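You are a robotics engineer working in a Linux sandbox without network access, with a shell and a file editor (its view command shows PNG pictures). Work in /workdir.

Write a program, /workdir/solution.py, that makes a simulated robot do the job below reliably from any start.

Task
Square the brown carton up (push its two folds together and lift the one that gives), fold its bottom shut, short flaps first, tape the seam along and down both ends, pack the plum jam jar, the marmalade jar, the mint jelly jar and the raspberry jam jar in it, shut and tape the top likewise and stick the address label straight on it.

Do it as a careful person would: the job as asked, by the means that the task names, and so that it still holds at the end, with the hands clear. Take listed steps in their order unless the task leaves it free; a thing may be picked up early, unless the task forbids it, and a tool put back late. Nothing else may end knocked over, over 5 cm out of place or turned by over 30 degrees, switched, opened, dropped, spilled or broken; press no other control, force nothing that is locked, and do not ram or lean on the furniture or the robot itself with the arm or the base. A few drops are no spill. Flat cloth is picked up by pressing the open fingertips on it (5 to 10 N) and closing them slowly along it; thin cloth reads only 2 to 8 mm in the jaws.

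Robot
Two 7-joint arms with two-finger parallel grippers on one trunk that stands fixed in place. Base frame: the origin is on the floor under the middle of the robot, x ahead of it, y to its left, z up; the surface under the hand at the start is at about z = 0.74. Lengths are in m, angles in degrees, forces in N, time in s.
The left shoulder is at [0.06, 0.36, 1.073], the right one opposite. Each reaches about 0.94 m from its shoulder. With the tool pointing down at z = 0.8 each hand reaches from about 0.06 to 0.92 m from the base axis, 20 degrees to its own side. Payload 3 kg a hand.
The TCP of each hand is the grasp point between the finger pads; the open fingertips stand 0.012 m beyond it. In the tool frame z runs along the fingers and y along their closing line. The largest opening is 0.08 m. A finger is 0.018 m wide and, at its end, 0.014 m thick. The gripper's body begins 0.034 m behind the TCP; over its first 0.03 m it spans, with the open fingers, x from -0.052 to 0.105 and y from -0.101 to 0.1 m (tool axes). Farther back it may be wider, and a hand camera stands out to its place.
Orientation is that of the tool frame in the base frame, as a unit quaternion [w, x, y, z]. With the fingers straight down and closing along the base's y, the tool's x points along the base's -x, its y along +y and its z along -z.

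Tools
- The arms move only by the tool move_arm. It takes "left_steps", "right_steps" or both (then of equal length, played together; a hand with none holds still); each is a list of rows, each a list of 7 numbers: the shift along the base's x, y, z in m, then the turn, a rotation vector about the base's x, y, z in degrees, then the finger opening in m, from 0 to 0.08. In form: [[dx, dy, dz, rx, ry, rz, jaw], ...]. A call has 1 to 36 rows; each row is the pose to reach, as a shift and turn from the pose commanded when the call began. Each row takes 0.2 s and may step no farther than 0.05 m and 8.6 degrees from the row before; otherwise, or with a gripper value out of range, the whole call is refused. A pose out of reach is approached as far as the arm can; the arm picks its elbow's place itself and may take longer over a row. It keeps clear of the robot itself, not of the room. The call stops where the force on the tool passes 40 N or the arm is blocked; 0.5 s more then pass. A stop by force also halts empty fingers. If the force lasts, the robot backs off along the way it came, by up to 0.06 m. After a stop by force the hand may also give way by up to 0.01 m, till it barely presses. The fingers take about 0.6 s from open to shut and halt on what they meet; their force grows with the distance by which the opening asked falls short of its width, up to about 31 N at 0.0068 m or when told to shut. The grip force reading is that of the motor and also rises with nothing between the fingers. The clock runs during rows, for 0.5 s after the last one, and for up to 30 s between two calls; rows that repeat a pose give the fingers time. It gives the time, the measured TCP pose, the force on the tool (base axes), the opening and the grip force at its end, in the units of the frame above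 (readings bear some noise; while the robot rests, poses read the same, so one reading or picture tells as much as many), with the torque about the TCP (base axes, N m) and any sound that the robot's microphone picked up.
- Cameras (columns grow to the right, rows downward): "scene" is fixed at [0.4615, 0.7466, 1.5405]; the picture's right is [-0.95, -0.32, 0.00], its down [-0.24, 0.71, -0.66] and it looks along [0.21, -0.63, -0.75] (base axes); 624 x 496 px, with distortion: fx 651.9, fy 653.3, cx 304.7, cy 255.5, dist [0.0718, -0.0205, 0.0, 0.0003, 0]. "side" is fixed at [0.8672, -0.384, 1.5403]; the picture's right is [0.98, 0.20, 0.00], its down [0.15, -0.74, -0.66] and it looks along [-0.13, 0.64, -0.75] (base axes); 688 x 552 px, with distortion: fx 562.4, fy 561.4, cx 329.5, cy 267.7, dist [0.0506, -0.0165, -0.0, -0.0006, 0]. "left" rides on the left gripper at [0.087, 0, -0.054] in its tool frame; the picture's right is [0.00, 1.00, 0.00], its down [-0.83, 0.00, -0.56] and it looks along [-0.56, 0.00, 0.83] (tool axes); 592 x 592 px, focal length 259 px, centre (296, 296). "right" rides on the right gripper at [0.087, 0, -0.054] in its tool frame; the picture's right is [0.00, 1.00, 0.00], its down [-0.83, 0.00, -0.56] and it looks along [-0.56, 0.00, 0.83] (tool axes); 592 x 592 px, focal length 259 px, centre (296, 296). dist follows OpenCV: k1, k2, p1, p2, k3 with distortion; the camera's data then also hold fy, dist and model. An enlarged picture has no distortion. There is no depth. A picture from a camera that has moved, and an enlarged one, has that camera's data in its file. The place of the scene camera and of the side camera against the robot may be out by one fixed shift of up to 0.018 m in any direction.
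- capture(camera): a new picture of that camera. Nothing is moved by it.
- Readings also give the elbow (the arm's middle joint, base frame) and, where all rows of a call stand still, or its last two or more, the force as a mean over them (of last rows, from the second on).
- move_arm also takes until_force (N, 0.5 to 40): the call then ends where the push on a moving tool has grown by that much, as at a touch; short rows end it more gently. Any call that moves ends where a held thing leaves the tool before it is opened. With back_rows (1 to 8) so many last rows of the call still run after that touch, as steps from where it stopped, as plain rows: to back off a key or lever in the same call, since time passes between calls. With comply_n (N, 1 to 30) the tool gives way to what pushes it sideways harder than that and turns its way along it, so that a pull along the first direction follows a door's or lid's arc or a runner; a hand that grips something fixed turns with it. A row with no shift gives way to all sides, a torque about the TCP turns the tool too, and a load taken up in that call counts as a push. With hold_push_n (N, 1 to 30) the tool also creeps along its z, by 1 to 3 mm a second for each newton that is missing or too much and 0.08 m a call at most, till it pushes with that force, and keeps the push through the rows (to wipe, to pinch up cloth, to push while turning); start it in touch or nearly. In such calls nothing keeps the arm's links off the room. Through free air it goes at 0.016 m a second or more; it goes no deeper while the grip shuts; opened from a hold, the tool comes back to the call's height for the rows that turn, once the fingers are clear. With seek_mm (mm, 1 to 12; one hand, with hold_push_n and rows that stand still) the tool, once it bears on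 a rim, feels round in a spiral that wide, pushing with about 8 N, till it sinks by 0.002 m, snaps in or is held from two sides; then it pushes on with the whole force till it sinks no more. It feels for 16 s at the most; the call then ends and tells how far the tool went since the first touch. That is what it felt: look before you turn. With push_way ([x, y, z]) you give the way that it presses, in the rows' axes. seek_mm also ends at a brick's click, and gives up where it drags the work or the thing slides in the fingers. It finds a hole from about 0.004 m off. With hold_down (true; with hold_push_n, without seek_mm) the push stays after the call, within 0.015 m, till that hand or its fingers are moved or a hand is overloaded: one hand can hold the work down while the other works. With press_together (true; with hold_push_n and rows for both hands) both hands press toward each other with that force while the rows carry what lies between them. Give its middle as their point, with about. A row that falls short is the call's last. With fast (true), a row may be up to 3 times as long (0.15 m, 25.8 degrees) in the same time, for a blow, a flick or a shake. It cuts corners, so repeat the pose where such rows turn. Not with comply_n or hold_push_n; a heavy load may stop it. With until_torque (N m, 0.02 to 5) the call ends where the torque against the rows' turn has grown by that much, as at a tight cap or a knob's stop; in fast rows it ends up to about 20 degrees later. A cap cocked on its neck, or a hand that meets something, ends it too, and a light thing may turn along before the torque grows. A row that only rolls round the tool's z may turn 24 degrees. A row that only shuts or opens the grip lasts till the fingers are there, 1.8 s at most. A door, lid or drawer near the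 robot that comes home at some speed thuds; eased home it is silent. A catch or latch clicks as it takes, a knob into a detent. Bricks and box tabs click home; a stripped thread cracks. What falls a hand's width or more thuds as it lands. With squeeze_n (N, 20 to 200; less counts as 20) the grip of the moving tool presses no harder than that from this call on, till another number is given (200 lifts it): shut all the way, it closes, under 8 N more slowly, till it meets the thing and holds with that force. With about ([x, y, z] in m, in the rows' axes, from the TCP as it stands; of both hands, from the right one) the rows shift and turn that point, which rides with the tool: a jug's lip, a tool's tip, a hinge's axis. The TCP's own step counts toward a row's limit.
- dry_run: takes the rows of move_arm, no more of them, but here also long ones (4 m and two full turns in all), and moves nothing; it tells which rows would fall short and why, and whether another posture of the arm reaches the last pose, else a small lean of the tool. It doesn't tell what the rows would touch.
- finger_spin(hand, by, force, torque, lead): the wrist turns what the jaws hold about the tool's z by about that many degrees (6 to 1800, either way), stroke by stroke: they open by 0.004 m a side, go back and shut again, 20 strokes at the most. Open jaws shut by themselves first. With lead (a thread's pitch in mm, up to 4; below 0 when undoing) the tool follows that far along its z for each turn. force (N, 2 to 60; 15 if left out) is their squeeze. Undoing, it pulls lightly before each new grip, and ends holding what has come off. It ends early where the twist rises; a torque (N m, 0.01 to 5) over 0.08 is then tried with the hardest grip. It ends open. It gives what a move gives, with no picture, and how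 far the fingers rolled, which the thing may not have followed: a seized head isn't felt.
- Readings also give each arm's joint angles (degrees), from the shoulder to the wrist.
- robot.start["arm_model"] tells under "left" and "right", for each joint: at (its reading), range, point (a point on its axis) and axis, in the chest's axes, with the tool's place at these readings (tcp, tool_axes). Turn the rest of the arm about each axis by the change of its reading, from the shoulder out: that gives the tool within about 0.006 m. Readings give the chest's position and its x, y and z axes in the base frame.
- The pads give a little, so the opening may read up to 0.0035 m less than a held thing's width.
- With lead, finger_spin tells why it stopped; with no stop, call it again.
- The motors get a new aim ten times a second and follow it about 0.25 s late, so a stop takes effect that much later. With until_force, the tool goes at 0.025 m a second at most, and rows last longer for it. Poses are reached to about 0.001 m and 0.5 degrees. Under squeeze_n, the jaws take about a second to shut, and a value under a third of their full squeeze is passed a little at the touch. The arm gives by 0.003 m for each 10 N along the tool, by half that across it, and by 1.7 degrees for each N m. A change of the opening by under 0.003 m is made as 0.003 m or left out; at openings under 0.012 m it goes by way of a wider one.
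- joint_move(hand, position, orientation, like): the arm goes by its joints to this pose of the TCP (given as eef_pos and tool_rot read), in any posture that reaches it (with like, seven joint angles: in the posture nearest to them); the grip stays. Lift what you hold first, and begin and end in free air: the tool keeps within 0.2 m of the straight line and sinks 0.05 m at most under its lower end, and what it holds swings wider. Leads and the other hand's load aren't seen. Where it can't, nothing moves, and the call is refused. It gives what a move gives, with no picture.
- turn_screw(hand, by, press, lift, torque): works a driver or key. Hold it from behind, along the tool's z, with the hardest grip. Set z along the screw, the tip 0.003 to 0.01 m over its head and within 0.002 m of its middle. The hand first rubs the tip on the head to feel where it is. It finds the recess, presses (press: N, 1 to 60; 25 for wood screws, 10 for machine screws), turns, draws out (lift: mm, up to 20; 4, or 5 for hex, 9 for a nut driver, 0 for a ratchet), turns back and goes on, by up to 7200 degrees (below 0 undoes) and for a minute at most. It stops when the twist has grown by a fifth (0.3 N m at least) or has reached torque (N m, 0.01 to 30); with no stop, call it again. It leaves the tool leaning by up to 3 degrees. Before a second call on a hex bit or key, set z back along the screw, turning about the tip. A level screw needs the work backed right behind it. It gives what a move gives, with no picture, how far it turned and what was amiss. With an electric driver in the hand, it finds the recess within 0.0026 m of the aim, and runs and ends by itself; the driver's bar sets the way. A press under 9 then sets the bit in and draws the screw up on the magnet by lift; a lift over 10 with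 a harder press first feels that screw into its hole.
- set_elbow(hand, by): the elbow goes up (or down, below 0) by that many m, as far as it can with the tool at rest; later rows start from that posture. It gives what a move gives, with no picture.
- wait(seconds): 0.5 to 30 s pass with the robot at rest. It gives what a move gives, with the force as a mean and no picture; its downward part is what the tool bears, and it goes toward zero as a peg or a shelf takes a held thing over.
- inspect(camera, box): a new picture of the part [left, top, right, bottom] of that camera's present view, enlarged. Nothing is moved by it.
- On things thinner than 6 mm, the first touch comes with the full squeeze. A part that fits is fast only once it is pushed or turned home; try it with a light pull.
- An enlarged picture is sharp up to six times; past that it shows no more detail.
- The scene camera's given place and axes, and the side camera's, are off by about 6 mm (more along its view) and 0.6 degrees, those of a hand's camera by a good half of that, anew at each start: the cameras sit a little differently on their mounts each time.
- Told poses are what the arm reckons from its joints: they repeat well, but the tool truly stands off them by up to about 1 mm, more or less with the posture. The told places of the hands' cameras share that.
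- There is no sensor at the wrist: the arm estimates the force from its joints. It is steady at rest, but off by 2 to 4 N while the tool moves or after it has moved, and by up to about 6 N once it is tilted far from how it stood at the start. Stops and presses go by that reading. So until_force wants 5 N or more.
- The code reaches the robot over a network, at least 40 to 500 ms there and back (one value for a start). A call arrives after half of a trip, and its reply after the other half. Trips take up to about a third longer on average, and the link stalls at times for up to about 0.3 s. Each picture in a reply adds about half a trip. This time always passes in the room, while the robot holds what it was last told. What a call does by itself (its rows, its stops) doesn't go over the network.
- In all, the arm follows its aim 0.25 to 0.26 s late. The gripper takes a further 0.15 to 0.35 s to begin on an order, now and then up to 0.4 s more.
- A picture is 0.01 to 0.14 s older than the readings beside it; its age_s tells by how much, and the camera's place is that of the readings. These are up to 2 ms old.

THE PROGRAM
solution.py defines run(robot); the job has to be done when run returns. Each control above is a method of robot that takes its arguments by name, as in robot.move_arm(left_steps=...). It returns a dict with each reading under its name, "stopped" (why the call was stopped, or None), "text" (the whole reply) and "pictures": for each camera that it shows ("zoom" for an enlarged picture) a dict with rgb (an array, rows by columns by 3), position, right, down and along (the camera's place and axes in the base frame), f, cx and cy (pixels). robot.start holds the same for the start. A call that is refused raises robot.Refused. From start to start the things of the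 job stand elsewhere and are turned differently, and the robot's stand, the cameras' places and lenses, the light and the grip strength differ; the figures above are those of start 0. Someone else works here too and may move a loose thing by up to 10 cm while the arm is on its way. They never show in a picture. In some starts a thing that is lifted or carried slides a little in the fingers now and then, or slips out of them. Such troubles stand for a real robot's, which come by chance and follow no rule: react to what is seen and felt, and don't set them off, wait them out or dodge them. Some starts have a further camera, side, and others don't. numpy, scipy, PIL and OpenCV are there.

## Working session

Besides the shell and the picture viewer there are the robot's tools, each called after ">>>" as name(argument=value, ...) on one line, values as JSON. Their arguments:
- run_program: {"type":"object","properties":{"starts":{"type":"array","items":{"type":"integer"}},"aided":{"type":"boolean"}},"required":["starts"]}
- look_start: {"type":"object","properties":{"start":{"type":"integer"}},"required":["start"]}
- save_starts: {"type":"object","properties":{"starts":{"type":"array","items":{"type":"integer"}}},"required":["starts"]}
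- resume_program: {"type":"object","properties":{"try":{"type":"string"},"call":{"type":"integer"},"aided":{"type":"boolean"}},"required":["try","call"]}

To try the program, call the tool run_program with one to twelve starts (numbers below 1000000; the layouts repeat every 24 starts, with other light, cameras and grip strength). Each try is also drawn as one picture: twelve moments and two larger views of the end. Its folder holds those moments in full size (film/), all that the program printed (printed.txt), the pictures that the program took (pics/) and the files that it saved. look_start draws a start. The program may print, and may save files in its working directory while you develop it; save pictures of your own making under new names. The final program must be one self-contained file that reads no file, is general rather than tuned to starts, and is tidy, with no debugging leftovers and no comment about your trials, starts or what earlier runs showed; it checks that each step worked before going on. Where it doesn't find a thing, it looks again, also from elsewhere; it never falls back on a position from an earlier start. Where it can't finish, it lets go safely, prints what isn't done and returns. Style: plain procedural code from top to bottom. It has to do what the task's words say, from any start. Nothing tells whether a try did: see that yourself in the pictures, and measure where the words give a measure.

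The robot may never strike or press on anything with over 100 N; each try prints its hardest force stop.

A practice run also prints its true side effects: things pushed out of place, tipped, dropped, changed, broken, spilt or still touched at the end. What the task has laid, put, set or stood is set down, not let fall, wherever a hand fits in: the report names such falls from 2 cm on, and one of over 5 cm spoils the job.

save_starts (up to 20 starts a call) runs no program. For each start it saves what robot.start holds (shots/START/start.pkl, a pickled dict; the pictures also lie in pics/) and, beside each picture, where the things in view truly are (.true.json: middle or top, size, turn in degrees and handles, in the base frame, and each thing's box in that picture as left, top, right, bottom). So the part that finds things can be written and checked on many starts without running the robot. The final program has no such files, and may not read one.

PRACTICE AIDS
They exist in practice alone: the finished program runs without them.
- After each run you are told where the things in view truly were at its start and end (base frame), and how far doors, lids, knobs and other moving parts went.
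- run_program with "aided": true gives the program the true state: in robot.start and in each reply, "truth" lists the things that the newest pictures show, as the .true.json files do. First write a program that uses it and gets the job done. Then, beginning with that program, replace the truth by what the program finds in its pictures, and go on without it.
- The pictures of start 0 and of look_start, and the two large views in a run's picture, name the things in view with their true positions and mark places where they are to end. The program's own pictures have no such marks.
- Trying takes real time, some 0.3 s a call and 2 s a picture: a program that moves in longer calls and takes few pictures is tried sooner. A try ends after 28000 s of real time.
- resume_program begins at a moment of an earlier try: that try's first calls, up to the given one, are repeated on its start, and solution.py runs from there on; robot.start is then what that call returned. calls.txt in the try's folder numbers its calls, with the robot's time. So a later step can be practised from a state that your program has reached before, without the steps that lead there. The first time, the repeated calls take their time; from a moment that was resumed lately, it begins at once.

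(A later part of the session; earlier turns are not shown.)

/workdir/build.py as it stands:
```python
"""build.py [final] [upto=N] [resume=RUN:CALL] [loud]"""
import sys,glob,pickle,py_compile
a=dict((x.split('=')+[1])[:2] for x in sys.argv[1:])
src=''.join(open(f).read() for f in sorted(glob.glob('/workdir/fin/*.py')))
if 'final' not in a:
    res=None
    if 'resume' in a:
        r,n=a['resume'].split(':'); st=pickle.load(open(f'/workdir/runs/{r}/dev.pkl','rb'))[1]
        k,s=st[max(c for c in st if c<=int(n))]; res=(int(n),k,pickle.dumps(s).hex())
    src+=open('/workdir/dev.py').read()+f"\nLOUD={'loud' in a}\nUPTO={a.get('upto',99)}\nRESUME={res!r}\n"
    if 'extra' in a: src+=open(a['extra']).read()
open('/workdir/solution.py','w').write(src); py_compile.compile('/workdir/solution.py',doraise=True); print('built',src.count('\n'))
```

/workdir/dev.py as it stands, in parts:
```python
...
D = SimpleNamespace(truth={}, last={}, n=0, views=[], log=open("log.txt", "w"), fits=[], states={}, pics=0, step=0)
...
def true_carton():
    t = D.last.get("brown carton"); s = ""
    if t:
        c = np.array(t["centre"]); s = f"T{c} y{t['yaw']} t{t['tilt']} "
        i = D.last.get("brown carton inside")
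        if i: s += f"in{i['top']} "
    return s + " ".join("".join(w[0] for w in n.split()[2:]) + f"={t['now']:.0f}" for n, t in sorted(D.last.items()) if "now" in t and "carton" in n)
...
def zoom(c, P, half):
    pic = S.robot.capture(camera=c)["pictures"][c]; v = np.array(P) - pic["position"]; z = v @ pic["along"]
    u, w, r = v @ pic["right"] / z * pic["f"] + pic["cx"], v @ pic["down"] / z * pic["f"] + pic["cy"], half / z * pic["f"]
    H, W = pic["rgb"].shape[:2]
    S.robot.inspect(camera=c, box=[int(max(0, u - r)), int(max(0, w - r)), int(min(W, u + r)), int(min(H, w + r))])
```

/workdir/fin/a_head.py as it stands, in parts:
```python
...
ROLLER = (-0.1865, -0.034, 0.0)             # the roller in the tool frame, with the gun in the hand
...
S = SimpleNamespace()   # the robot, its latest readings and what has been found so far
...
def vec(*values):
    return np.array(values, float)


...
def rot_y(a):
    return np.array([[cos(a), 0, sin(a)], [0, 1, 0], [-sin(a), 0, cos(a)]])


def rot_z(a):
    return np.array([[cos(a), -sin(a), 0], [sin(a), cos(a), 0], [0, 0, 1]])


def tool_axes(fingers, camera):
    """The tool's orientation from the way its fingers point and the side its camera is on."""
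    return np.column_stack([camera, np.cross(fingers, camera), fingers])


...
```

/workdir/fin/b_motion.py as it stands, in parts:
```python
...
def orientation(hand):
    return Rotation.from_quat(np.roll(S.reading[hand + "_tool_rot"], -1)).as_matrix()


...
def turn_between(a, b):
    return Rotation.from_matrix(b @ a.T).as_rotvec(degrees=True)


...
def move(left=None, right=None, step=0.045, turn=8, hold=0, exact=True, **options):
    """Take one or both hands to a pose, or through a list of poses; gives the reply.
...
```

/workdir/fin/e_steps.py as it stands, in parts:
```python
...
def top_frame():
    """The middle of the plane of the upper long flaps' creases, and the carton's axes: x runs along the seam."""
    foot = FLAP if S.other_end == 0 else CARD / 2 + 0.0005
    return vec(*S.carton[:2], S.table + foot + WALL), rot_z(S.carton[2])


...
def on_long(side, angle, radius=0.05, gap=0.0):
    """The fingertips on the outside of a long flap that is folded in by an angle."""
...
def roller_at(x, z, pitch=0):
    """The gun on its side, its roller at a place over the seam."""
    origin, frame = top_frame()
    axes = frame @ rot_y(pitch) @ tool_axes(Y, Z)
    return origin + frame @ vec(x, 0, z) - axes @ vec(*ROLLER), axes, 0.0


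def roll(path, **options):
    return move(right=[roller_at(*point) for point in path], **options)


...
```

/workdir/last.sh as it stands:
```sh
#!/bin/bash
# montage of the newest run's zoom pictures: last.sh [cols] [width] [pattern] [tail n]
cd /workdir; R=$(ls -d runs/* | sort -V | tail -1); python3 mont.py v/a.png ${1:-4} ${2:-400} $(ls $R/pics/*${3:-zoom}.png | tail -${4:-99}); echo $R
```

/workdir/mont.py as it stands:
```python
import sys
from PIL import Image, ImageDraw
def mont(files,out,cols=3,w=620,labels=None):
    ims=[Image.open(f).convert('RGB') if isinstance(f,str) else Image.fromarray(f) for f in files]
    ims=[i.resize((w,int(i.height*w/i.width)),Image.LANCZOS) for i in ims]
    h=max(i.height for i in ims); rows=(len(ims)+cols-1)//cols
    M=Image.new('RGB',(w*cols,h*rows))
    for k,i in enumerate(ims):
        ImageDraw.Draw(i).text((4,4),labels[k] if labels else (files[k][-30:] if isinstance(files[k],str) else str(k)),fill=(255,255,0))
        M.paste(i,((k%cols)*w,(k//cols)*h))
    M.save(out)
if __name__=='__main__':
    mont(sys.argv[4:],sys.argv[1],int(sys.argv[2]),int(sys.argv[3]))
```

```bash
cd /workdir && cat > x1.py <<'E'
def experiment():
    o, f = top_frame()
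    S.aim["right"] = roller_at(-0.107, -0.06, -55); S.aim["left"] = on_long(1, 90, 0.03, -0.007)
    P = o + f @ vec(-0.12, 0, -0.03)
    for pitch in (-55, -46, -43, -40, -37, -34):
        r = roll([(-0.107, -0.06, pitch)], hold=1)
        zoom("scene", P, 0.09)
        print(pitch, r["right_force"], r["right_torque"], r["left_force"], turn_between(S.aim["right"][1], orientation("right")), true_carton(), D.truth["red tape gun"])
E
python3 build.py resume=055_start17:109 extra=x1.py
```

```text
built 1393
```

>>> resume_program(try="055_start17", call=132, aided=true)

```text
start 17: the program ran to its end; ended at 317 s after 18 calls; force stops 0; side effects: jp carton front bottom is still touched; jp gun is still touched; picture: runs/056_start17/film.png
truly, at the start (base frame, m): brown carton middle [0.74, 0.12, 0.742], turned -90.0 degrees; plum jam jar middle [0.615, 0.32, 0.773], turned -100.0 degrees; brown carton inside top [0.698, 0.12, 0.813], turned -90.0 degrees; marmalade jar middle [0.615, 0.405, 0.773], turned -88.0 degrees; mint jelly jar middle [0.7, 0.32, 0.773], turned -76.0 degrees; raspberry jam jar middle [0.7, 0.405, 0.773], turned -64.0 degrees; address label middle [0.808, 0.37, 0.815], turned -90.0 degrees; brown carton back bottom flap middle [0.656, -0.02, 0.751], turned to 0.0 degrees (shut 90.0, open 0.0); brown carton right bottom flap middle [0.66, -0.05, 0.744], turned to -0.0 degrees (shut 90.0, open 0.0); brown carton back wall middle [0.74, -0.02, 0.751], turned to 178.0 degrees (shut 90.0, open 0.0); brown carton front bottom flap middle [0.656, 0.12, 0.742], turned to 0.0 degrees (shut 90.0, open 0.0); brown carton back top flap middle [0.824, -0.02, 0.751], turned to 0.0 degrees (shut 90.0, open 0.0); brown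 carton left bottom flap middle [0.66, 0.15, 0.748], turned to 0.0 degrees (shut 90.0, open 0.0); brown carton left wall middle [0.74, 0.15, 0.748], turned to 2.0 degrees (shut 90.0, open 0.0); brown carton front top flap middle [0.824, 0.12, 0.742], turned to 0.0 degrees (shut 90.0, open 0.0); brown carton left top flap middle [0.82, 0.15, 0.748], turned to 0.0 degrees (shut 90.0, open 0.0)
truly, at the end (base frame, m): brown carton middle [0.66, 0.123, 0.859], turned 176.0 degrees; plum jam jar middle [0.615, 0.32, 0.773], turned -100.0 degrees; brown carton inside top [0.655, 0.052, 0.901], turned 176.0 degrees; marmalade jar middle [0.615, 0.405, 0.773], turned -88.0 degrees; mint jelly jar middle [0.7, 0.32, 0.773], turned -76.0 degrees; raspberry jam jar middle [0.7, 0.405, 0.773], turned -64.0 degrees; address label middle [0.808, 0.37, 0.815], turned -90.0 degrees; brown carton front bottom flap middle [0.658, 0.088, 0.907], turned to 90.3 degrees (shut 90.0, open 0.0); red tape gun middle [0.497, 0.065, 0.991], turned -7.0 degrees; brown carton right bottom flap middle [0.586, 0.055, 0.903], turned to 90.0 degrees (shut 90.0, open 0.0); brown carton left bottom flap middle [0.718, 0.049, 0.903], turned to 90.0 degrees (shut 90.0, open 0.0); brown carton back bottom flap middle [0.647, 0.016, 0.907], turned to 90.3 degrees (shut 90.0, open 0.0); brown carton right wall middle [0.551, 0.059, 0.859], turned to 87.4 degrees (shut 90.0, open 0.0); brown carton left wall middle [0.754, 0.045, 0.859], turned to 87.4 degrees (shut 90.0, open 0.0); brown carton back wall middle [0.644, -0.019, 0.859], turned to 92.6 degrees (shut 90.0, open 0.0); brown carton front top flap middle [0.66, 0.122, 0.775], turned to 1.6 degrees (shut 90.0, open 0.0)
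truly, parts that move: brown carton back bottom flap turns from 90 (shut) to 0 (open) degrees: 0 at the start, -89.4 to 90.4 on the way, 90.3 at the end; brown carton right bottom flap turns from 90 (shut) to 0 (open) degrees: -0 at the start, -0 to 90 on the way, 90 at the end; brown carton back wall turns from 90 (shut) to 0 (open) degrees: 178 at the start, 45.8 to 178 on the way, 92.6 at the end; brown carton front bottom flap turns from 90 (shut) to 0 (open) degrees: 0 at the start, -89.3 to 90.3 on the way, 90.3 at the end; brown carton back top flap turns from 90 (shut) to 0 (open) degrees: 0 at the start, -1.7 to 1.9 on the way, 0.1 at the end; brown carton left bottom flap turns from 90 (shut) to 0 (open) degrees: 0 at the start, 0 to 112.2 on the way, 90 at the end; brown carton left wall turns from 90 (shut) to 0 (open) degrees: 2 at the start, 2 to 134.2 on the way, 87.4 at the end; brown carton front top flap turns from 90 (shut) to 0 (open) degrees: 0 at the start, -0.4 to 3.8 on the way, 1.6 at the end
-55 [-8.0, 1.2, -3.7] [0.53, 1.03, -0.17] [1.9, -0.1, 13.7] [-0.073  1.643  0.215] T[0.658 0.122 0.859] y175.0 t90 in[0.652, 0.051, 0.901] bbf=90 bw=93 fbf=90 ftf=1 lbf=90 lw=87 rbf=90 rw=87 {'name': 'red tape gun', 'centre': [0.454, 0.067, 0.965], 'size': [0.307, 0.125, 0.058], 'yaw': -6.0, 'tilt': 90, 'foot_top_z': [0.82, 1.109], 'handles': [[0.37, 0.076, 1.009]]}
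-46 [-5.3, 1.2, -5.3] [0.22, 1.19, 0.04] [2.0, -0.1, 13.9] [ 0.091  1.392 -0.076] T[0.658 0.122 0.859] y175.0 t90 in[0.652, 0.051, 0.901] bbf=90 bw=93 fbf=90 ftf=1 lbf=90 lw=87 rbf=90 rw=87 {'name': 'red tape gun', 'centre': [0.474, 0.065, 0.977], 'size': [0.307, 0.125, 0.058], 'yaw': -6.0, 'tilt': 90, 'foot_top_z': [0.822, 1.132], 'handles': [[0.398, 0.073, 1.034]]}
-43 [-7.6, 1.5, -1.9] [0.24, 0.69, -0.2] [2.5, 0.3, 13.6] [-0.204  1.058 -0.191] T[0.659 0.123 0.859] y175.0 t90 in[0.653, 0.051, 0.901] bbf=90 bw=93 fbf=90 ftf=1 lbf=90 lw=87 rbf=90 rw=87 {'name': 'red tape gun', 'centre': [0.48, 0.065, 0.982], 'size': [0.307, 0.125, 0.058], 'yaw': -7.0, 'tilt': 89, 'foot_top_z': [0.824, 1.139], 'handles': [[0.406, 0.073, 1.042]]}
-40 [-12.1, 0.8, 1.3] [0.04, 0.91, -0.17] [5.5, -0.3, 13.0] [ 0.076  0.878 -0.023] T[0.66  0.123 0.859] y176.0 t90 in[0.655, 0.052, 0.901] bbf=90 bw=93 fbf=90 ftf=2 lbf=90 lw=87 rbf=90 rw=87 {'name': 'red tape gun', 'centre': [0.486, 0.065, 0.985], 'size': [0.307, 0.125, 0.058], 'yaw': -7.0, 'tilt': 89, 'foot_top_z': [0.825, 1.145], 'handles': [[0.416, 0.073, 1.049]]}
-37 [-14.5, 2.2, 3.8] [0.01, 1.16, -0.19] [6.3, -0.2, 12.6] [-0.115  1.333  0.375] T[0.66  0.123 0.859] y176.0 t90 in[0.655, 0.052, 0.901] bbf=90 bw=93 fbf=90 ftf=2 lbf=90 lw=87 rbf=90 rw=87 {'name': 'red tape gun', 'centre': [0.491, 0.065, 0.988], 'size': [0.307, 0.125, 0.058], 'yaw': -7.0, 'tilt': 89, 'foot_top_z': [0.825, 1.151], 'handles': [[0.425, 0.073, 1.056]]}
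-34 [-15.3, 2.1, 4.4] [0.4, 1.15, -0.01] [6.6, -0.6, 12.5] [0.254 1.035 0.48 ] T[0.66  0.123 0.859] y176.0 t90 in[0.655, 0.052, 0.901] bbf=90 bw=93 fbf=90 ftf=2 lbf=90 lw=87 rbf=90 rw=87 {'name': 'red tape gun', 'centre': [0.497, 0.065, 0.991], 'size': [0.307, 0.125, 0.058], 'yaw': -7.0, 'tilt': 89, 'foot_top_z': [0.827, 1.156], 'handles': [[0.436, 0.072, 1.064]]}
[127 317s] END
```

```bash
cd /workdir && ./last.sh 3 500
```

```text
runs/056_start17
```

View /workdir/v/a.png

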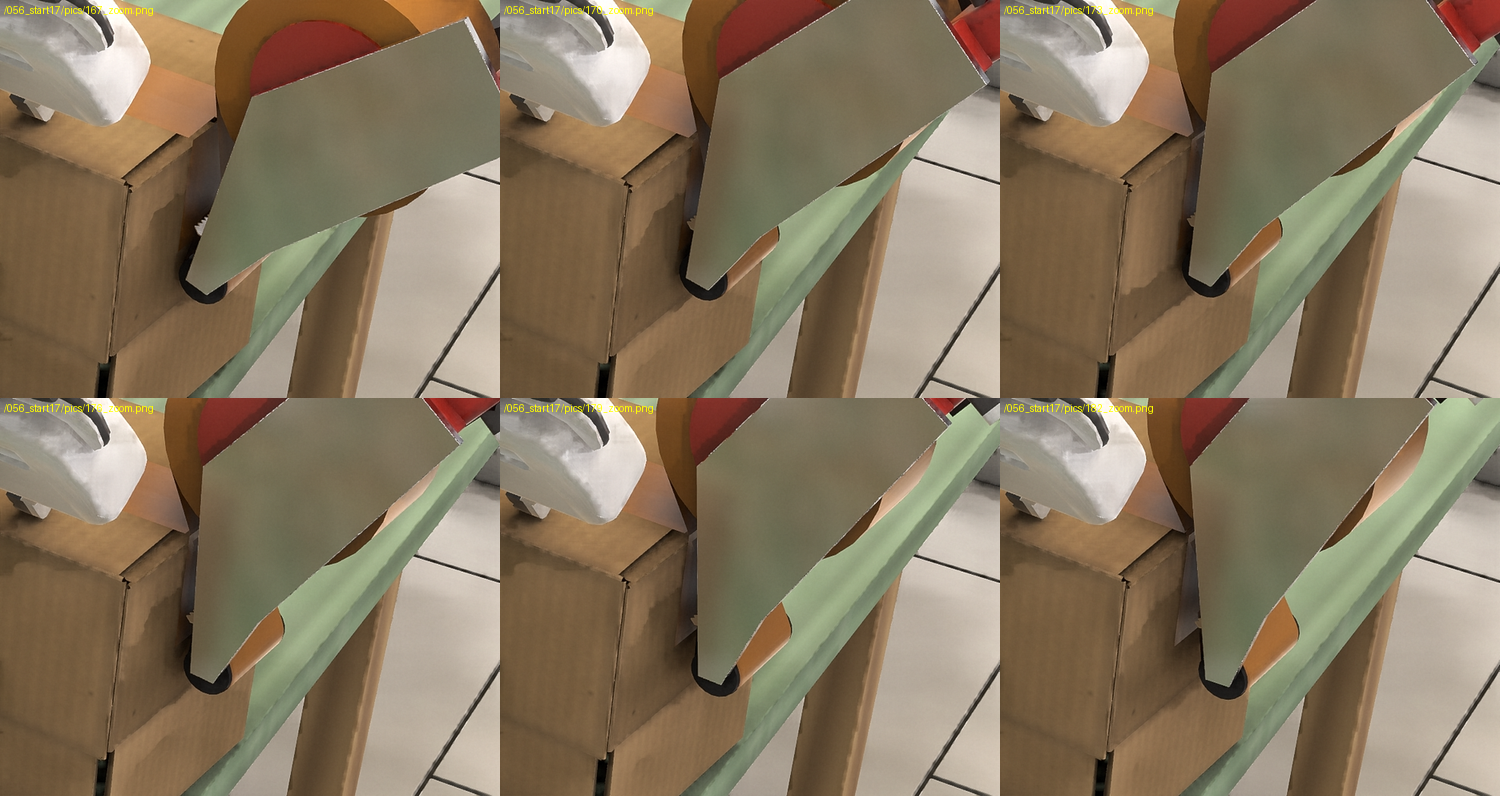

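```bash
cd /workdir && cat > x1.py <<'E'
def experiment():
    o, f = top_frame()
    S.aim["right"] = roller_at(-0.107, -0.006, -55); S.aim["left"] = on_long(1, 90, 0.03, -0.007)
    P = o + f @ vec(-0.12, 0, -0.04)
    def go(x, z, pitch, pic=False):
        r = roll([(x, z, pitch)], hold=1, step=0.008, turn=4)
        print(x, z, pitch, r["right_force"], [l for l in r["text"].split("\n") if "heard" in l])
        if pic: zoom("scene", P, 0.08)
        return "snap" in r["text"]
    go(-0.107, -0.045, -55, 1)
    go(-0.122, -0.047, -55)
    go(-0.122, -0.07, -55, 1)
    for pitch in (-46, -42, -38, -34, -30, -26):
        if go(-0.122, -0.07, pitch, pitch in (-38, -30)): break
    go(-0.15, -0.07, pitch, 1)
    go(-0.18, -0.07, -50, 1)
E
python3 build.py resume=055_start17:109 extra=x1.py
```

```text
built 1401
```

>>> resume_program(try="055_start17", call=131)

```text
start 17: the program ran to its end; ended at 326 s after 23 calls; force stops 0; side effects: jp carton front bottom is still touched; jp gun is still touched; picture: runs/057_start17/film.png
truly, at the start (base frame, m): brown carton middle [0.74, 0.12, 0.742], turned -90.0 degrees; plum jam jar middle [0.615, 0.32, 0.773], turned -100.0 degrees; brown carton inside top [0.698, 0.12, 0.813], turned -90.0 degrees; marmalade jar middle [0.615, 0.405, 0.773], turned -88.0 degrees; mint jelly jar middle [0.7, 0.32, 0.773], turned -76.0 degrees; raspberry jam jar middle [0.7, 0.405, 0.773], turned -64.0 degrees; address label middle [0.808, 0.37, 0.815], turned -90.0 degrees; brown carton back bottom flap middle [0.656, -0.02, 0.751], turned to 0.0 degrees (shut 90.0, open 0.0); brown carton right bottom flap middle [0.66, -0.05, 0.744], turned to -0.0 degrees (shut 90.0, open 0.0); brown carton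 back wall middle [0.74, -0.02, 0.751], turned to 178.0 degrees (shut 90.0, open 0.0); brown carton front bottom flap middle [0.656, 0.12, 0.742], turned to 0.0 degrees (shut 90.0, open 0.0); brown carton back top flap middle [0.824, -0.02, 0.751], turned to 0.0 degrees (shut 90.0, open 0.0); brown carton left bottom flap middle [0.66, 0.15, 0.748], turned to 0.0 degrees (shut 90.0, open 0.0); brown carton left wall middle [0.74, 0.15, 0.748], turned to 2.0 degrees (shut 90.0, open 0.0); brown carton front top flap middle [0.824, 0.12, 0.742], turned to 0.0 degrees (shut 90.0, open 0.0); brown carton left top flap middle [0.82, 0.15, 0.748], turned to 0.0 degrees (shut 90.0, open 0.0)
truly, at the end (base frame, m): brown carton middle [0.663, 0.126, 0.859], turned 180.0 degrees; plum jam jar middle [0.615, 0.32, 0.773], turned -100.0 degrees; brown carton inside top [0.663, 0.054, 0.901], turned 180.0 degrees; marmalade jar middle [0.615, 0.405, 0.773], turned -88.0 degrees; mint jelly jar middle [0.7, 0.32, 0.773], turned -76.0 degrees; raspberry jam jar middle [0.7, 0.405, 0.773], turned -64.0 degrees; address label middle [0.808, 0.37, 0.815], turned -90.0 degrees; brown carton front bottom flap middle [0.663, 0.09, 0.907], turned to 90.3 degrees (shut 90.0, open 0.0); red tape gun middle [0.395, 0.072, 0.965], turned -6.0 degrees; brown carton right bottom flap middle [0.593, 0.053, 0.903], turned to 90.0 degrees (shut 90.0, open 0.0); brown carton back bottom flap middle [0.656, 0.018, 0.907], turned to 90.3 degrees (shut 90.0, open 0.0); brown carton left bottom flap middle [0.726, 0.055, 0.903], turned to 90.0 degrees (shut 90.0, open 0.0); brown carton right wall middle [0.558, 0.054, 0.859], turned to 87.4 degrees (shut 90.0, open 0.0); brown carton left wall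 middle [0.761, 0.053, 0.859], turned to 87.4 degrees (shut 90.0, open 0.0); brown carton back wall middle [0.656, -0.018, 0.859], turned to 92.6 degrees (shut 90.0, open 0.0); brown carton front top flap middle [0.663, 0.126, 0.775], turned to 0.4 degrees (shut 90.0, open 0.0)
truly, parts that move: brown carton back bottom flap turns from 90 (shut) to 0 (open) degrees: 0 at the start, -89.4 to 90.4 on the way, 90.3 at the end; brown carton right bottom flap turns from 90 (shut) to 0 (open) degrees: -0 at the start, -0 to 90 on the way, 90 at the end; brown carton back wall turns from 90 (shut) to 0 (open) degrees: 178 at the start, 45.8 to 178 on the way, 92.6 at the end; brown carton front bottom flap turns from 90 (shut) to 0 (open) degrees: 0 at the start, -89.3 to 90.3 on the way, 90.3 at the end; brown carton back top flap turns from 90 (shut) to 0 (open) degrees: 0 at the start, -1.7 to 1.9 on the way, 0.1 at the end; brown carton left bottom flap turns from 90 (shut) to 0 (open) degrees: 0 at the start, 0 to 112.2 on the way, 90 at the end; brown carton left wall turns from 90 (shut) to 0 (open) degrees: 2 at the start, 2 to 134.2 on the way, 87.4 at the end; brown carton front top flap turns from 90 (shut) to 0 (open) degrees: 0 at the start, -0.4 to 3.8 on the way, 0.4 at the end
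-0.107 -0.045 -55 [-6.1, 0.9, -4.3] ['heard: rip']
-0.122 -0.047 -55 [-1.6, 0.2, -3.8] []
-0.122 -0.07 -55 [-1.0, 1.3, -4.4] []
-0.122 -0.07 -46 [-0.7, 0.6, -3.2] []
-0.122 -0.07 -42 [-0.9, -0.1, -4.6] []
-0.122 -0.07 -38 [-4.7, 2.1, -4.3] []
-0.122 -0.07 -34 [-9.5, 1.4, 1.6] []
-0.122 -0.07 -30 [-14.6, 0.8, 6.8] []
-0.122 -0.07 -26 [-12.2, -0.1, 5.2] []
-0.15 -0.07 -26 [-0.7, 1.7, -4.1] []
-0.18 -0.07 -50 [-0.7, 1.0, -4.8] []
[132 326s] END
```

```bash
cd /workdir && ./last.sh 3 450
```

```text
runs/057_start17
```

View /workdir/v/a.png

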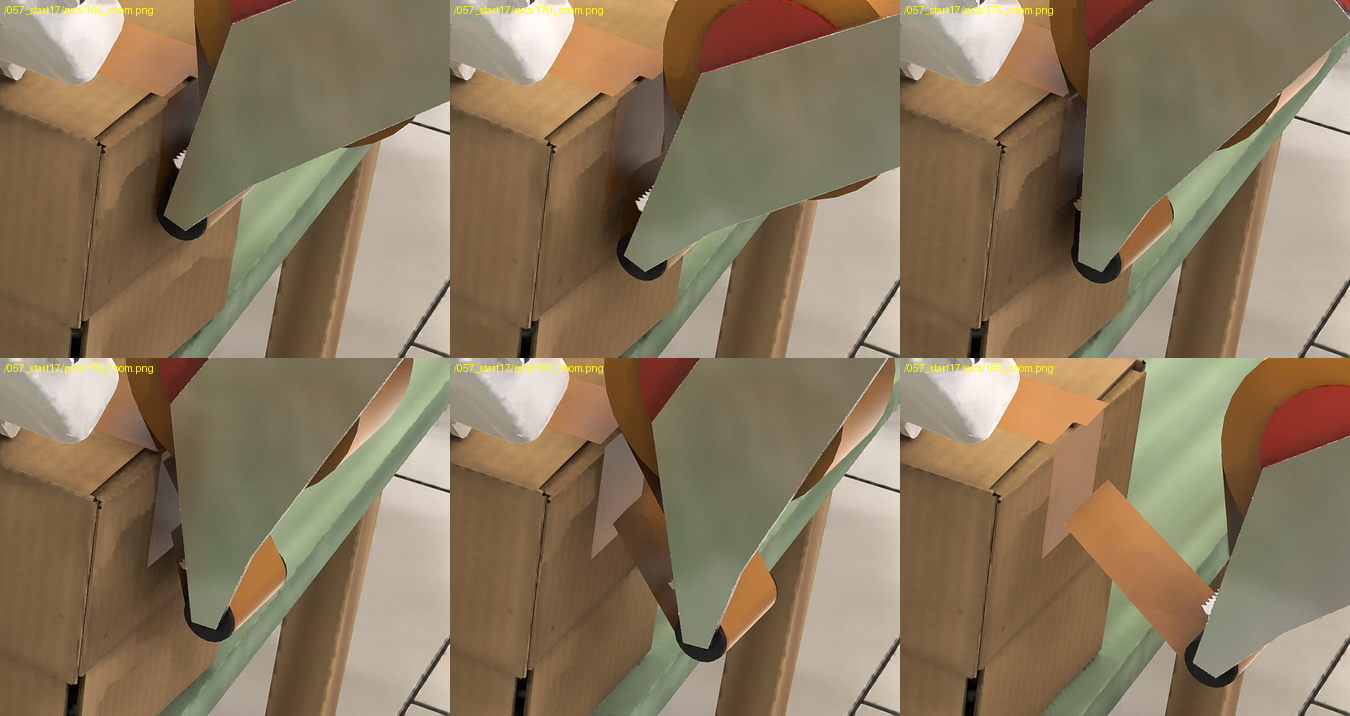

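```bash
cd /workdir && ls runs/046_start17/pics | tr '\n' ' '; python3 mont.py v/a.png 3 500 $(ls runs/046_start17/pics/*zoom.png | tail -6)
```

```text
362_scene.json 362_scene.png 363_zoom.json 363_zoom.png 365_zoom.json 365_zoom.png 374_left.json 374_left.png 375_zoom.json 375_zoom.png 377_left.json 377_left.png 378_zoom.json 378_zoom.png 
```

View /workdir/v/a.png

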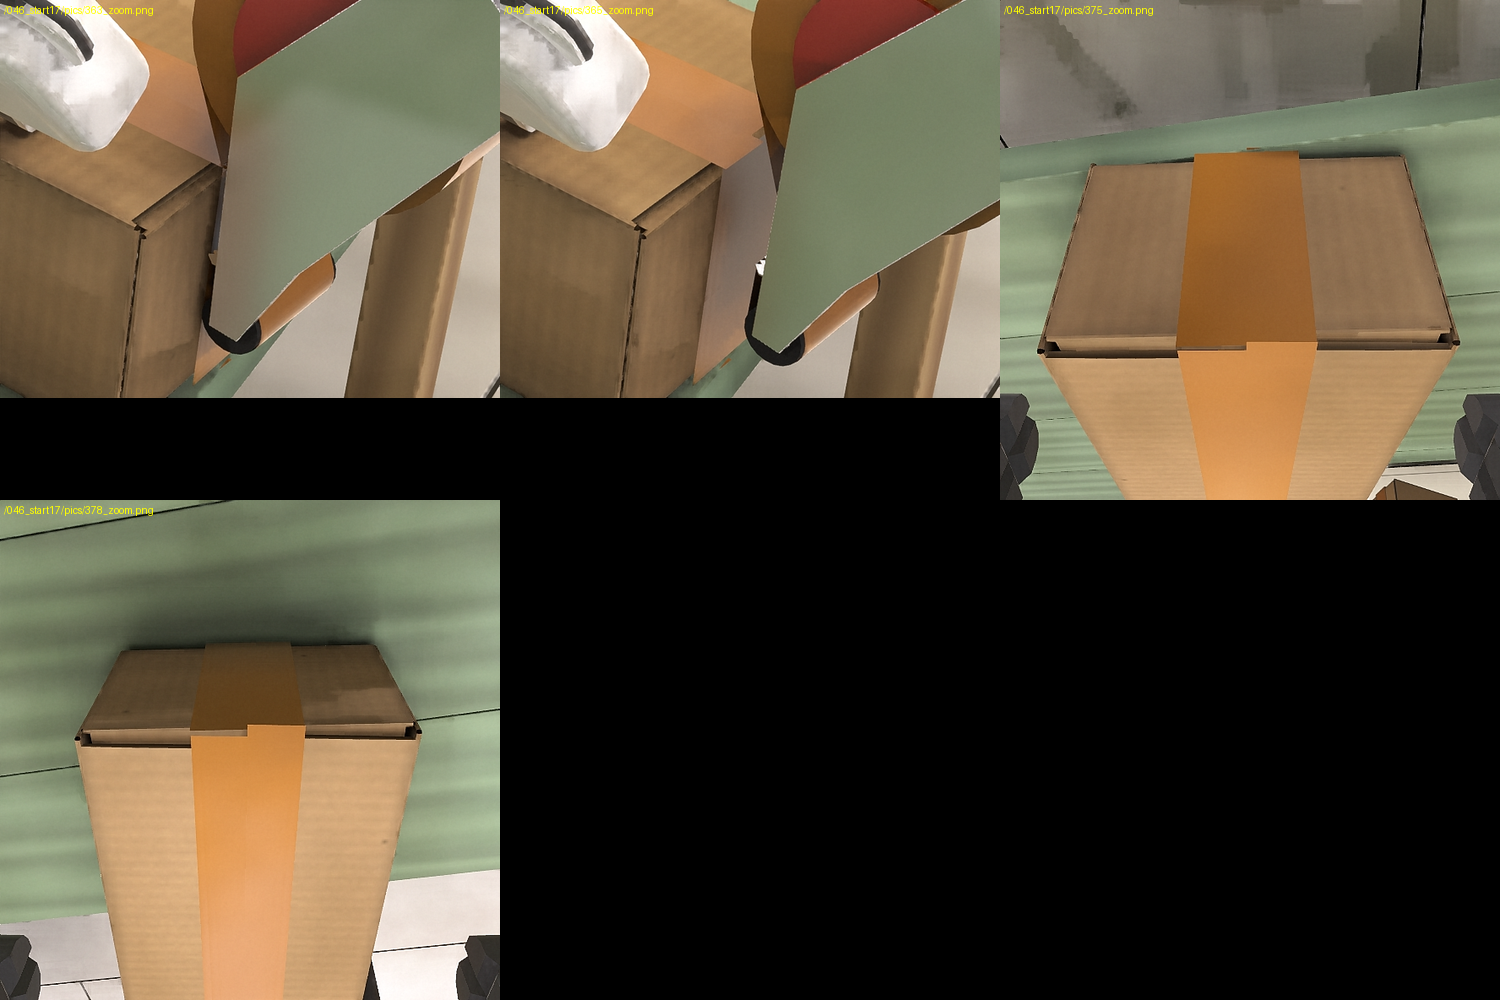

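```bash
cd /workdir && cat > x1.py <<'E'
def experiment():
    o, f = top_frame()
    S.aim["right"] = roller_at(-0.107, -0.006, -55); S.aim["left"] = on_long(1, 90, 0.03, -0.007)
    P = o + f @ vec(-0.12, 0, -0.04)
    def go(x, z, pitch, pic=False):
        r = roll([(x, z, pitch)], hold=1, step=0.008, turn=4)
        print(x, z, pitch, r["right_force"], r["left_force"], [l for l in r["text"].split("\n") if "heard" in l], true_carton()[:50])
        if pic: zoom("scene", P, 0.08)
        return "snap" in r["text"]
    move(on_long(1, 90, 0.03, -0.010), hold=1)
    go(-0.107, -0.07, -55)
    for x, pitch in [(-0.107, -49), (-0.102, -49), (-0.102, -47), (-0.102, -46), (-0.102, -45), (-0.102, -44), (-0.102, -43), (-0.102, -41), (-0.098, -45)]:
        if go(x, -0.07, pitch): break
    go(-0.15, -0.07, pitch)
    go(-0.18, -0.07, -50, 1)
E
python3 build.py resume=055_start17:109 extra=x1.py
```

```text
built 1400
```

>>> resume_program(try="055_start17", call=131, aided=true)

```text
start 17: the program ran to its end; ended at 325 s after 15 calls; force stops 0; side effects: jp carton front bottom is still touched; jp gun is still touched; picture: runs/058_start17/film.png
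truly, at the start (base frame, m): brown carton middle [0.74, 0.12, 0.742], turned -90.0 degrees; plum jam jar middle [0.615, 0.32, 0.773], turned -100.0 degrees; brown carton inside top [0.698, 0.12, 0.813], turned -90.0 degrees; marmalade jar middle [0.615, 0.405, 0.773], turned -88.0 degrees; mint jelly jar middle [0.7, 0.32, 0.773], turned -76.0 degrees; raspberry jam jar middle [0.7, 0.405, 0.773], turned -64.0 degrees; address label middle [0.808, 0.37, 0.815], turned -90.0 degrees; brown carton back bottom flap middle [0.656, -0.02, 0.751], turned to 0.0 degrees (shut 90.0, open 0.0); brown carton right bottom flap middle [0.66, -0.05, 0.744], turned to -0.0 degrees (shut 90.0, open 0.0); brown carton back wall middle [0.74, -0.02, 0.751], turned to 178.0 degrees (shut 90.0, open 0.0); brown carton front bottom flap middle [0.656, 0.12, 0.742], turned to 0.0 degrees (shut 90.0, open 0.0); brown carton back top flap middle [0.824, -0.02, 0.751], turned to 0.0 degrees (shut 90.0, open 0.0); brown carton left bottom flap middle [0.66, 0.15, 0.748], turned to 0.0 degrees (shut 90.0, open 0.0); brown carton left wall middle [0.74, 0.15, 0.748], turned to 2.0 degrees (shut 90.0, open 0.0); brown carton front top flap middle [0.824, 0.12, 0.742], turned to 0.0 degrees (shut 90.0, open 0.0); brown carton left top flap middle [0.82, 0.15, 0.748], turned to 0.0 degrees (shut 90.0, open 0.0)
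truly, at the end (base frame, m): brown carton middle [0.661, 0.124, 0.859], turned 177.0 degrees; plum jam jar middle [0.615, 0.32, 0.773], turned -100.0 degrees; marmalade jar middle [0.615, 0.405, 0.773], turned -88.0 degrees; mint jelly jar middle [0.7, 0.32, 0.773], turned -76.0 degrees; raspberry jam jar middle [0.7, 0.405, 0.773], turned -64.0 degrees; address label middle [0.808, 0.37, 0.815], turned -90.0 degrees; brown carton front bottom flap middle [0.659, 0.089, 0.907], turned to 90.3 degrees (shut 90.0, open 0.0); red tape gun middle [0.395, 0.072, 0.965], turned -6.0 degrees; brown carton right bottom flap middle [0.588, 0.055, 0.903], turned to 90.0 degrees (shut 90.0, open 0.0); brown carton left bottom flap middle [0.72, 0.051, 0.903], turned to 90.0 degrees (shut 90.0, open 0.0); brown carton back bottom flap middle [0.649, 0.017, 0.907], turned to 90.3 degrees (shut 90.0, open 0.0); brown carton right wall middle [0.552, 0.058, 0.859], turned to 87.4 degrees (shut 90.0, open 0.0); brown carton left wall middle [0.756, 0.047, 0.859], turned to 87.4 degrees (shut 90.0, open 0.0); brown carton back wall middle [0.647, -0.019, 0.859], turned to 92.6 degrees (shut 90.0, open 0.0); brown carton front top flap middle [0.661, 0.123, 0.775], turned to 1.9 degrees (shut 90.0, open 0.0); brown carton right top flap middle [0.552, 0.059, 0.779], turned to 0.0 degrees (shut 90.0, open 0.0)
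truly, parts that move: brown carton back bottom flap turns from 90 (shut) to 0 (open) degrees: 0 at the start, 0 to 90.3 on the way, 90.3 at the end; brown carton right bottom flap turns from 90 (shut) to 0 (open) degrees: -0 at the start, -0 to 90 on the way, 90 at the end; brown carton back wall turns from 90 (shut) to 0 (open) degrees: 178 at the start, 92.6 to 178 on the way, 92.6 at the end; brown carton front bottom flap turns from 90 (shut) to 0 (open) degrees: 0 at the start, 0 to 90.3 on the way, 90.3 at the end; brown carton back top flap turns from 90 (shut) to 0 (open) degrees: 0 at the start, 0 to 0 on the way, 0 at the end; brown carton left bottom flap turns from 90 (shut) to 0 (open) degrees: 0 at the start, 0 to 90 on the way, 90 at the end; brown carton left wall turns from 90 (shut) to 0 (open) degrees: 2 at the start, 2 to 87.4 on the way, 87.4 at the end; brown carton front top flap turns from 90 (shut) to 0 (open) degrees: 0 at the start, 0 to 2.3 on the way, 1.9 at the end
-0.107 -0.07 -55 [-6.9, 1.7, -3.2] [-1.2, 0.2, 18.6] ['heard: rip'] 
-0.107 -0.07 -49 [-6.4, -0.7, -5.4] [-1.2, 0.4, 18.7] [] 
-0.102 -0.07 -49 [-9.6, 2.8, -2.3] [6.5, -1.6, 16.9] [] 
-0.102 -0.07 -47 [-13.1, 2.1, -0.5] [7.4, -1.8, 16.8] [] 
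-0.102 -0.07 -46 [-14.0, 1.5, -1.9] [7.8, -1.9, 16.8] [] 
-0.102 -0.07 -45 [-16.2, 0.3, 0.9] [8.4, -1.5, 16.5] [] 
-0.102 -0.07 -44 [-14.7, 2.1, 1.3] [8.9, -1.2, 16.2] [] 
-0.102 -0.07 -43 [-19.7, 1.5, 1.3] [9.1, -1.4, 16.2] [] 
-0.102 -0.07 -41 [-20.0, -0.2, 5.4] [9.6, -1.1, 15.7] [] 
-0.098 -0.07 -45 [-19.6, 0.2, 4.4] [9.8, -0.8, 15.8] [] 
-0.15 -0.07 -45 [0.0, 1.0, -5.2] [6.1, -1.0, 17.7] [] 
-0.18 -0.07 -50 [-1.5, 2.0, -4.8] [5.6, -0.6, 17.8] [] 
[124 325s] END
```

```bash
cd /workdir && ./last.sh 1 450
```

```text
runs/058_start17
```

View /workdir/v/a.png

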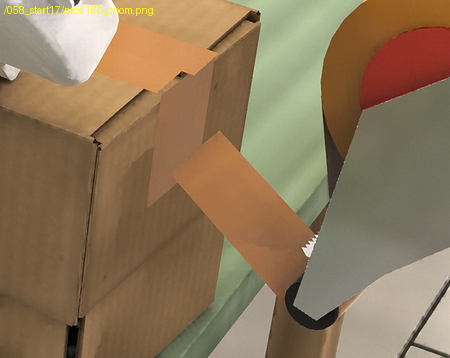

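```bash
cd /workdir && cat > x1.py <<'E'
def experiment():
    o, f = top_frame()
    S.aim["right"] = roller_at(-0.107, -0.006, -55); S.aim["left"] = on_long(1, 90, 0.03, -0.007)
    P = o + f @ vec(-0.12, 0, -0.04)
    def go(x, z, pitch, yaw, pic=False):
        axes = f @ rot_z(yaw) @ rot_y(pitch) @ tool_axes(Y, Z)
        r = move(right=(o + f @ vec(x, 0, z) - axes @ vec(*ROLLER), axes, 0.0), hold=1, step=0.008, turn=4)
        print(x, z, pitch, yaw, r["right_force"], r["right_torque"], [l for l in r["text"].split("\n") if "heard" in l], true_carton()[:50])
        if pic: zoom("scene", P, 0.05)
        return "snap" in r["text"]
    move(on_long(1, 90, 0.03, -0.012), hold=1)
    go(-0.107, -0.06, -55, 0)
    def sweep():
        for yaw in (-3, 3, -6, 6):
            for pitch in (-49, -45, -42, -39):
                if go(-0.106, -0.06, pitch, yaw, pitch == -42): return
    sweep()
    go(-0.15, -0.06, -45, 0, 1)
E
python3 build.py resume=055_start17:109 extra=x1.py
```

```text
built 1403
```

>>> resume_program(try="055_start17", call=131)

```text
start 17: the program ran to its end; ended at 320 s after 12 calls; force stops 0; side effects: jp carton front bottom is still touched; jp gun is still touched; picture: runs/059_start17/film.png
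truly, at the start (base frame, m): brown carton middle [0.74, 0.12, 0.742], turned -90.0 degrees; plum jam jar middle [0.615, 0.32, 0.773], turned -100.0 degrees; brown carton inside top [0.698, 0.12, 0.813], turned -90.0 degrees; marmalade jar middle [0.615, 0.405, 0.773], turned -88.0 degrees; mint jelly jar middle [0.7, 0.32, 0.773], turned -76.0 degrees; raspberry jam jar middle [0.7, 0.405, 0.773], turned -64.0 degrees; address label middle [0.808, 0.37, 0.815], turned -90.0 degrees; brown carton back bottom flap middle [0.656, -0.02, 0.751], turned to 0.0 degrees (shut 90.0, open 0.0); brown carton right bottom flap middle [0.66, -0.05, 0.744], turned to -0.0 degrees (shut 90.0, open 0.0); brown carton back wall middle [0.74, -0.02, 0.751], turned to 178.0 degrees (shut 90.0, open 0.0); brown carton front bottom flap middle [0.656, 0.12, 0.742], turned to 0.0 degrees (shut 90.0, open 0.0); brown carton back top flap middle [0.824, -0.02, 0.751], turned to 0.0 degrees (shut 90.0, open 0.0); brown carton left bottom flap middle [0.66, 0.15, 0.748], turned to 0.0 degrees (shut 90.0, open 0.0); brown carton left wall middle [0.74, 0.15, 0.748], turned to 2.0 degrees (shut 90.0, open 0.0); brown carton front top flap middle [0.824, 0.12, 0.742], turned to 0.0 degrees (shut 90.0, open 0.0); brown carton left top flap middle [0.82, 0.15, 0.748], turned to 0.0 degrees (shut 90.0, open 0.0)
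truly, at the end (base frame, m): brown carton middle [0.659, 0.122, 0.859], turned 175.0 degrees; plum jam jar middle [0.615, 0.32, 0.773], turned -100.0 degrees; marmalade jar middle [0.615, 0.405, 0.773], turned -88.0 degrees; mint jelly jar middle [0.7, 0.32, 0.773], turned -76.0 degrees; raspberry jam jar middle [0.7, 0.405, 0.773], turned -64.0 degrees; address label middle [0.808, 0.37, 0.815], turned -90.0 degrees; brown carton front bottom flap middle [0.657, 0.087, 0.907], turned to 90.3 degrees (shut 90.0, open 0.0); red tape gun middle [0.436, 0.068, 0.98], turned -6.0 degrees; brown carton left bottom flap middle [0.717, 0.047, 0.903], turned to 90.0 degrees (shut 90.0, open 0.0); brown carton right bottom flap middle [0.584, 0.055, 0.903], turned to 90.0 degrees (shut 90.0, open 0.0); brown carton back bottom flap middle [0.644, 0.015, 0.907], turned to 90.3 degrees (shut 90.0, open 0.0); brown carton right wall middle [0.549, 0.059, 0.859], turned to 87.3 degrees (shut 90.0, open 0.0); brown carton left wall middle [0.752, 0.043, 0.859], turned to 87.3 degrees (shut 90.0, open 0.0); brown carton front top flap middle [0.659, 0.122, 0.775], turned to 1.0 degrees (shut 90.0, open 0.0); brown carton right top flap middle [0.549, 0.06, 0.779], turned to 0.0 degrees (shut 90.0, open 0.0); brown carton left top flap middle [0.752, 0.043, 0.779], turned to -0.0 degrees (shut 90.0, open 0.0)
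truly, parts that move: brown carton back bottom flap turns from 90 (shut) to 0 (open) degrees: 0 at the start, 0 to 90.3 on the way, 90.3 at the end; brown carton right bottom flap turns from 90 (shut) to 0 (open) degrees: -0 at the start, -0 to 90 on the way, 90 at the end; brown carton back wall turns from 90 (shut) to 0 (open) degrees: 178 at the start, 178 to 178 on the way, 178 at the end; brown carton front bottom flap turns from 90 (shut) to 0 (open) degrees: 0 at the start, 0 to 90.3 on the way, 90.3 at the end; brown carton back top flap turns from 90 (shut) to 0 (open) degrees: 0 at the start, 0 to 0 on the way, 0 at the end; brown carton left bottom flap turns from 90 (shut) to 0 (open) degrees: 0 at the start, 0 to 90 on the way, 90 at the end; brown carton left wall turns from 90 (shut) to 0 (open) degrees: 2 at the start, 2 to 87.3 on the way, 87.3 at the end; brown carton front top flap turns from 90 (shut) to 0 (open) degrees: 0 at the start, 0 to 1.3 on the way, 1 at the end
-0.107 -0.06 -55 0 [-8.3, 2.1, -5.4] [0.59, 1.02, -0.36] ['heard: rip'] 
-0.106 -0.06 -49 -3 [-6.0, 1.5, -5.4] [0.18, 1.11, 0.04] [] 
-0.106 -0.06 -45 -3 [-5.7, 1.4, -3.0] [0.29, 0.55, -0.08] [] 
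-0.106 -0.06 -42 -3 [-12.6, 1.2, 0.3] [0.21, 0.95, 0.06] [] 
-0.106 -0.06 -39 -3 [-15.1, 1.5, 2.6] [0.48, 1.16, 0.19] [] 
-0.106 -0.06 -49 3 [-5.9, 2.1, -4.4] [0.34, 0.72, -0.03] ['heard: snap'] 
-0.15 -0.06 -45 0 [0.1, 1.0, -6.2] [0.43, 0.31, 0.05] [] 
[121 320s] END
```

```bash
cd /workdir && ./last.sh 3 450
```

```text
runs/059_start17
```

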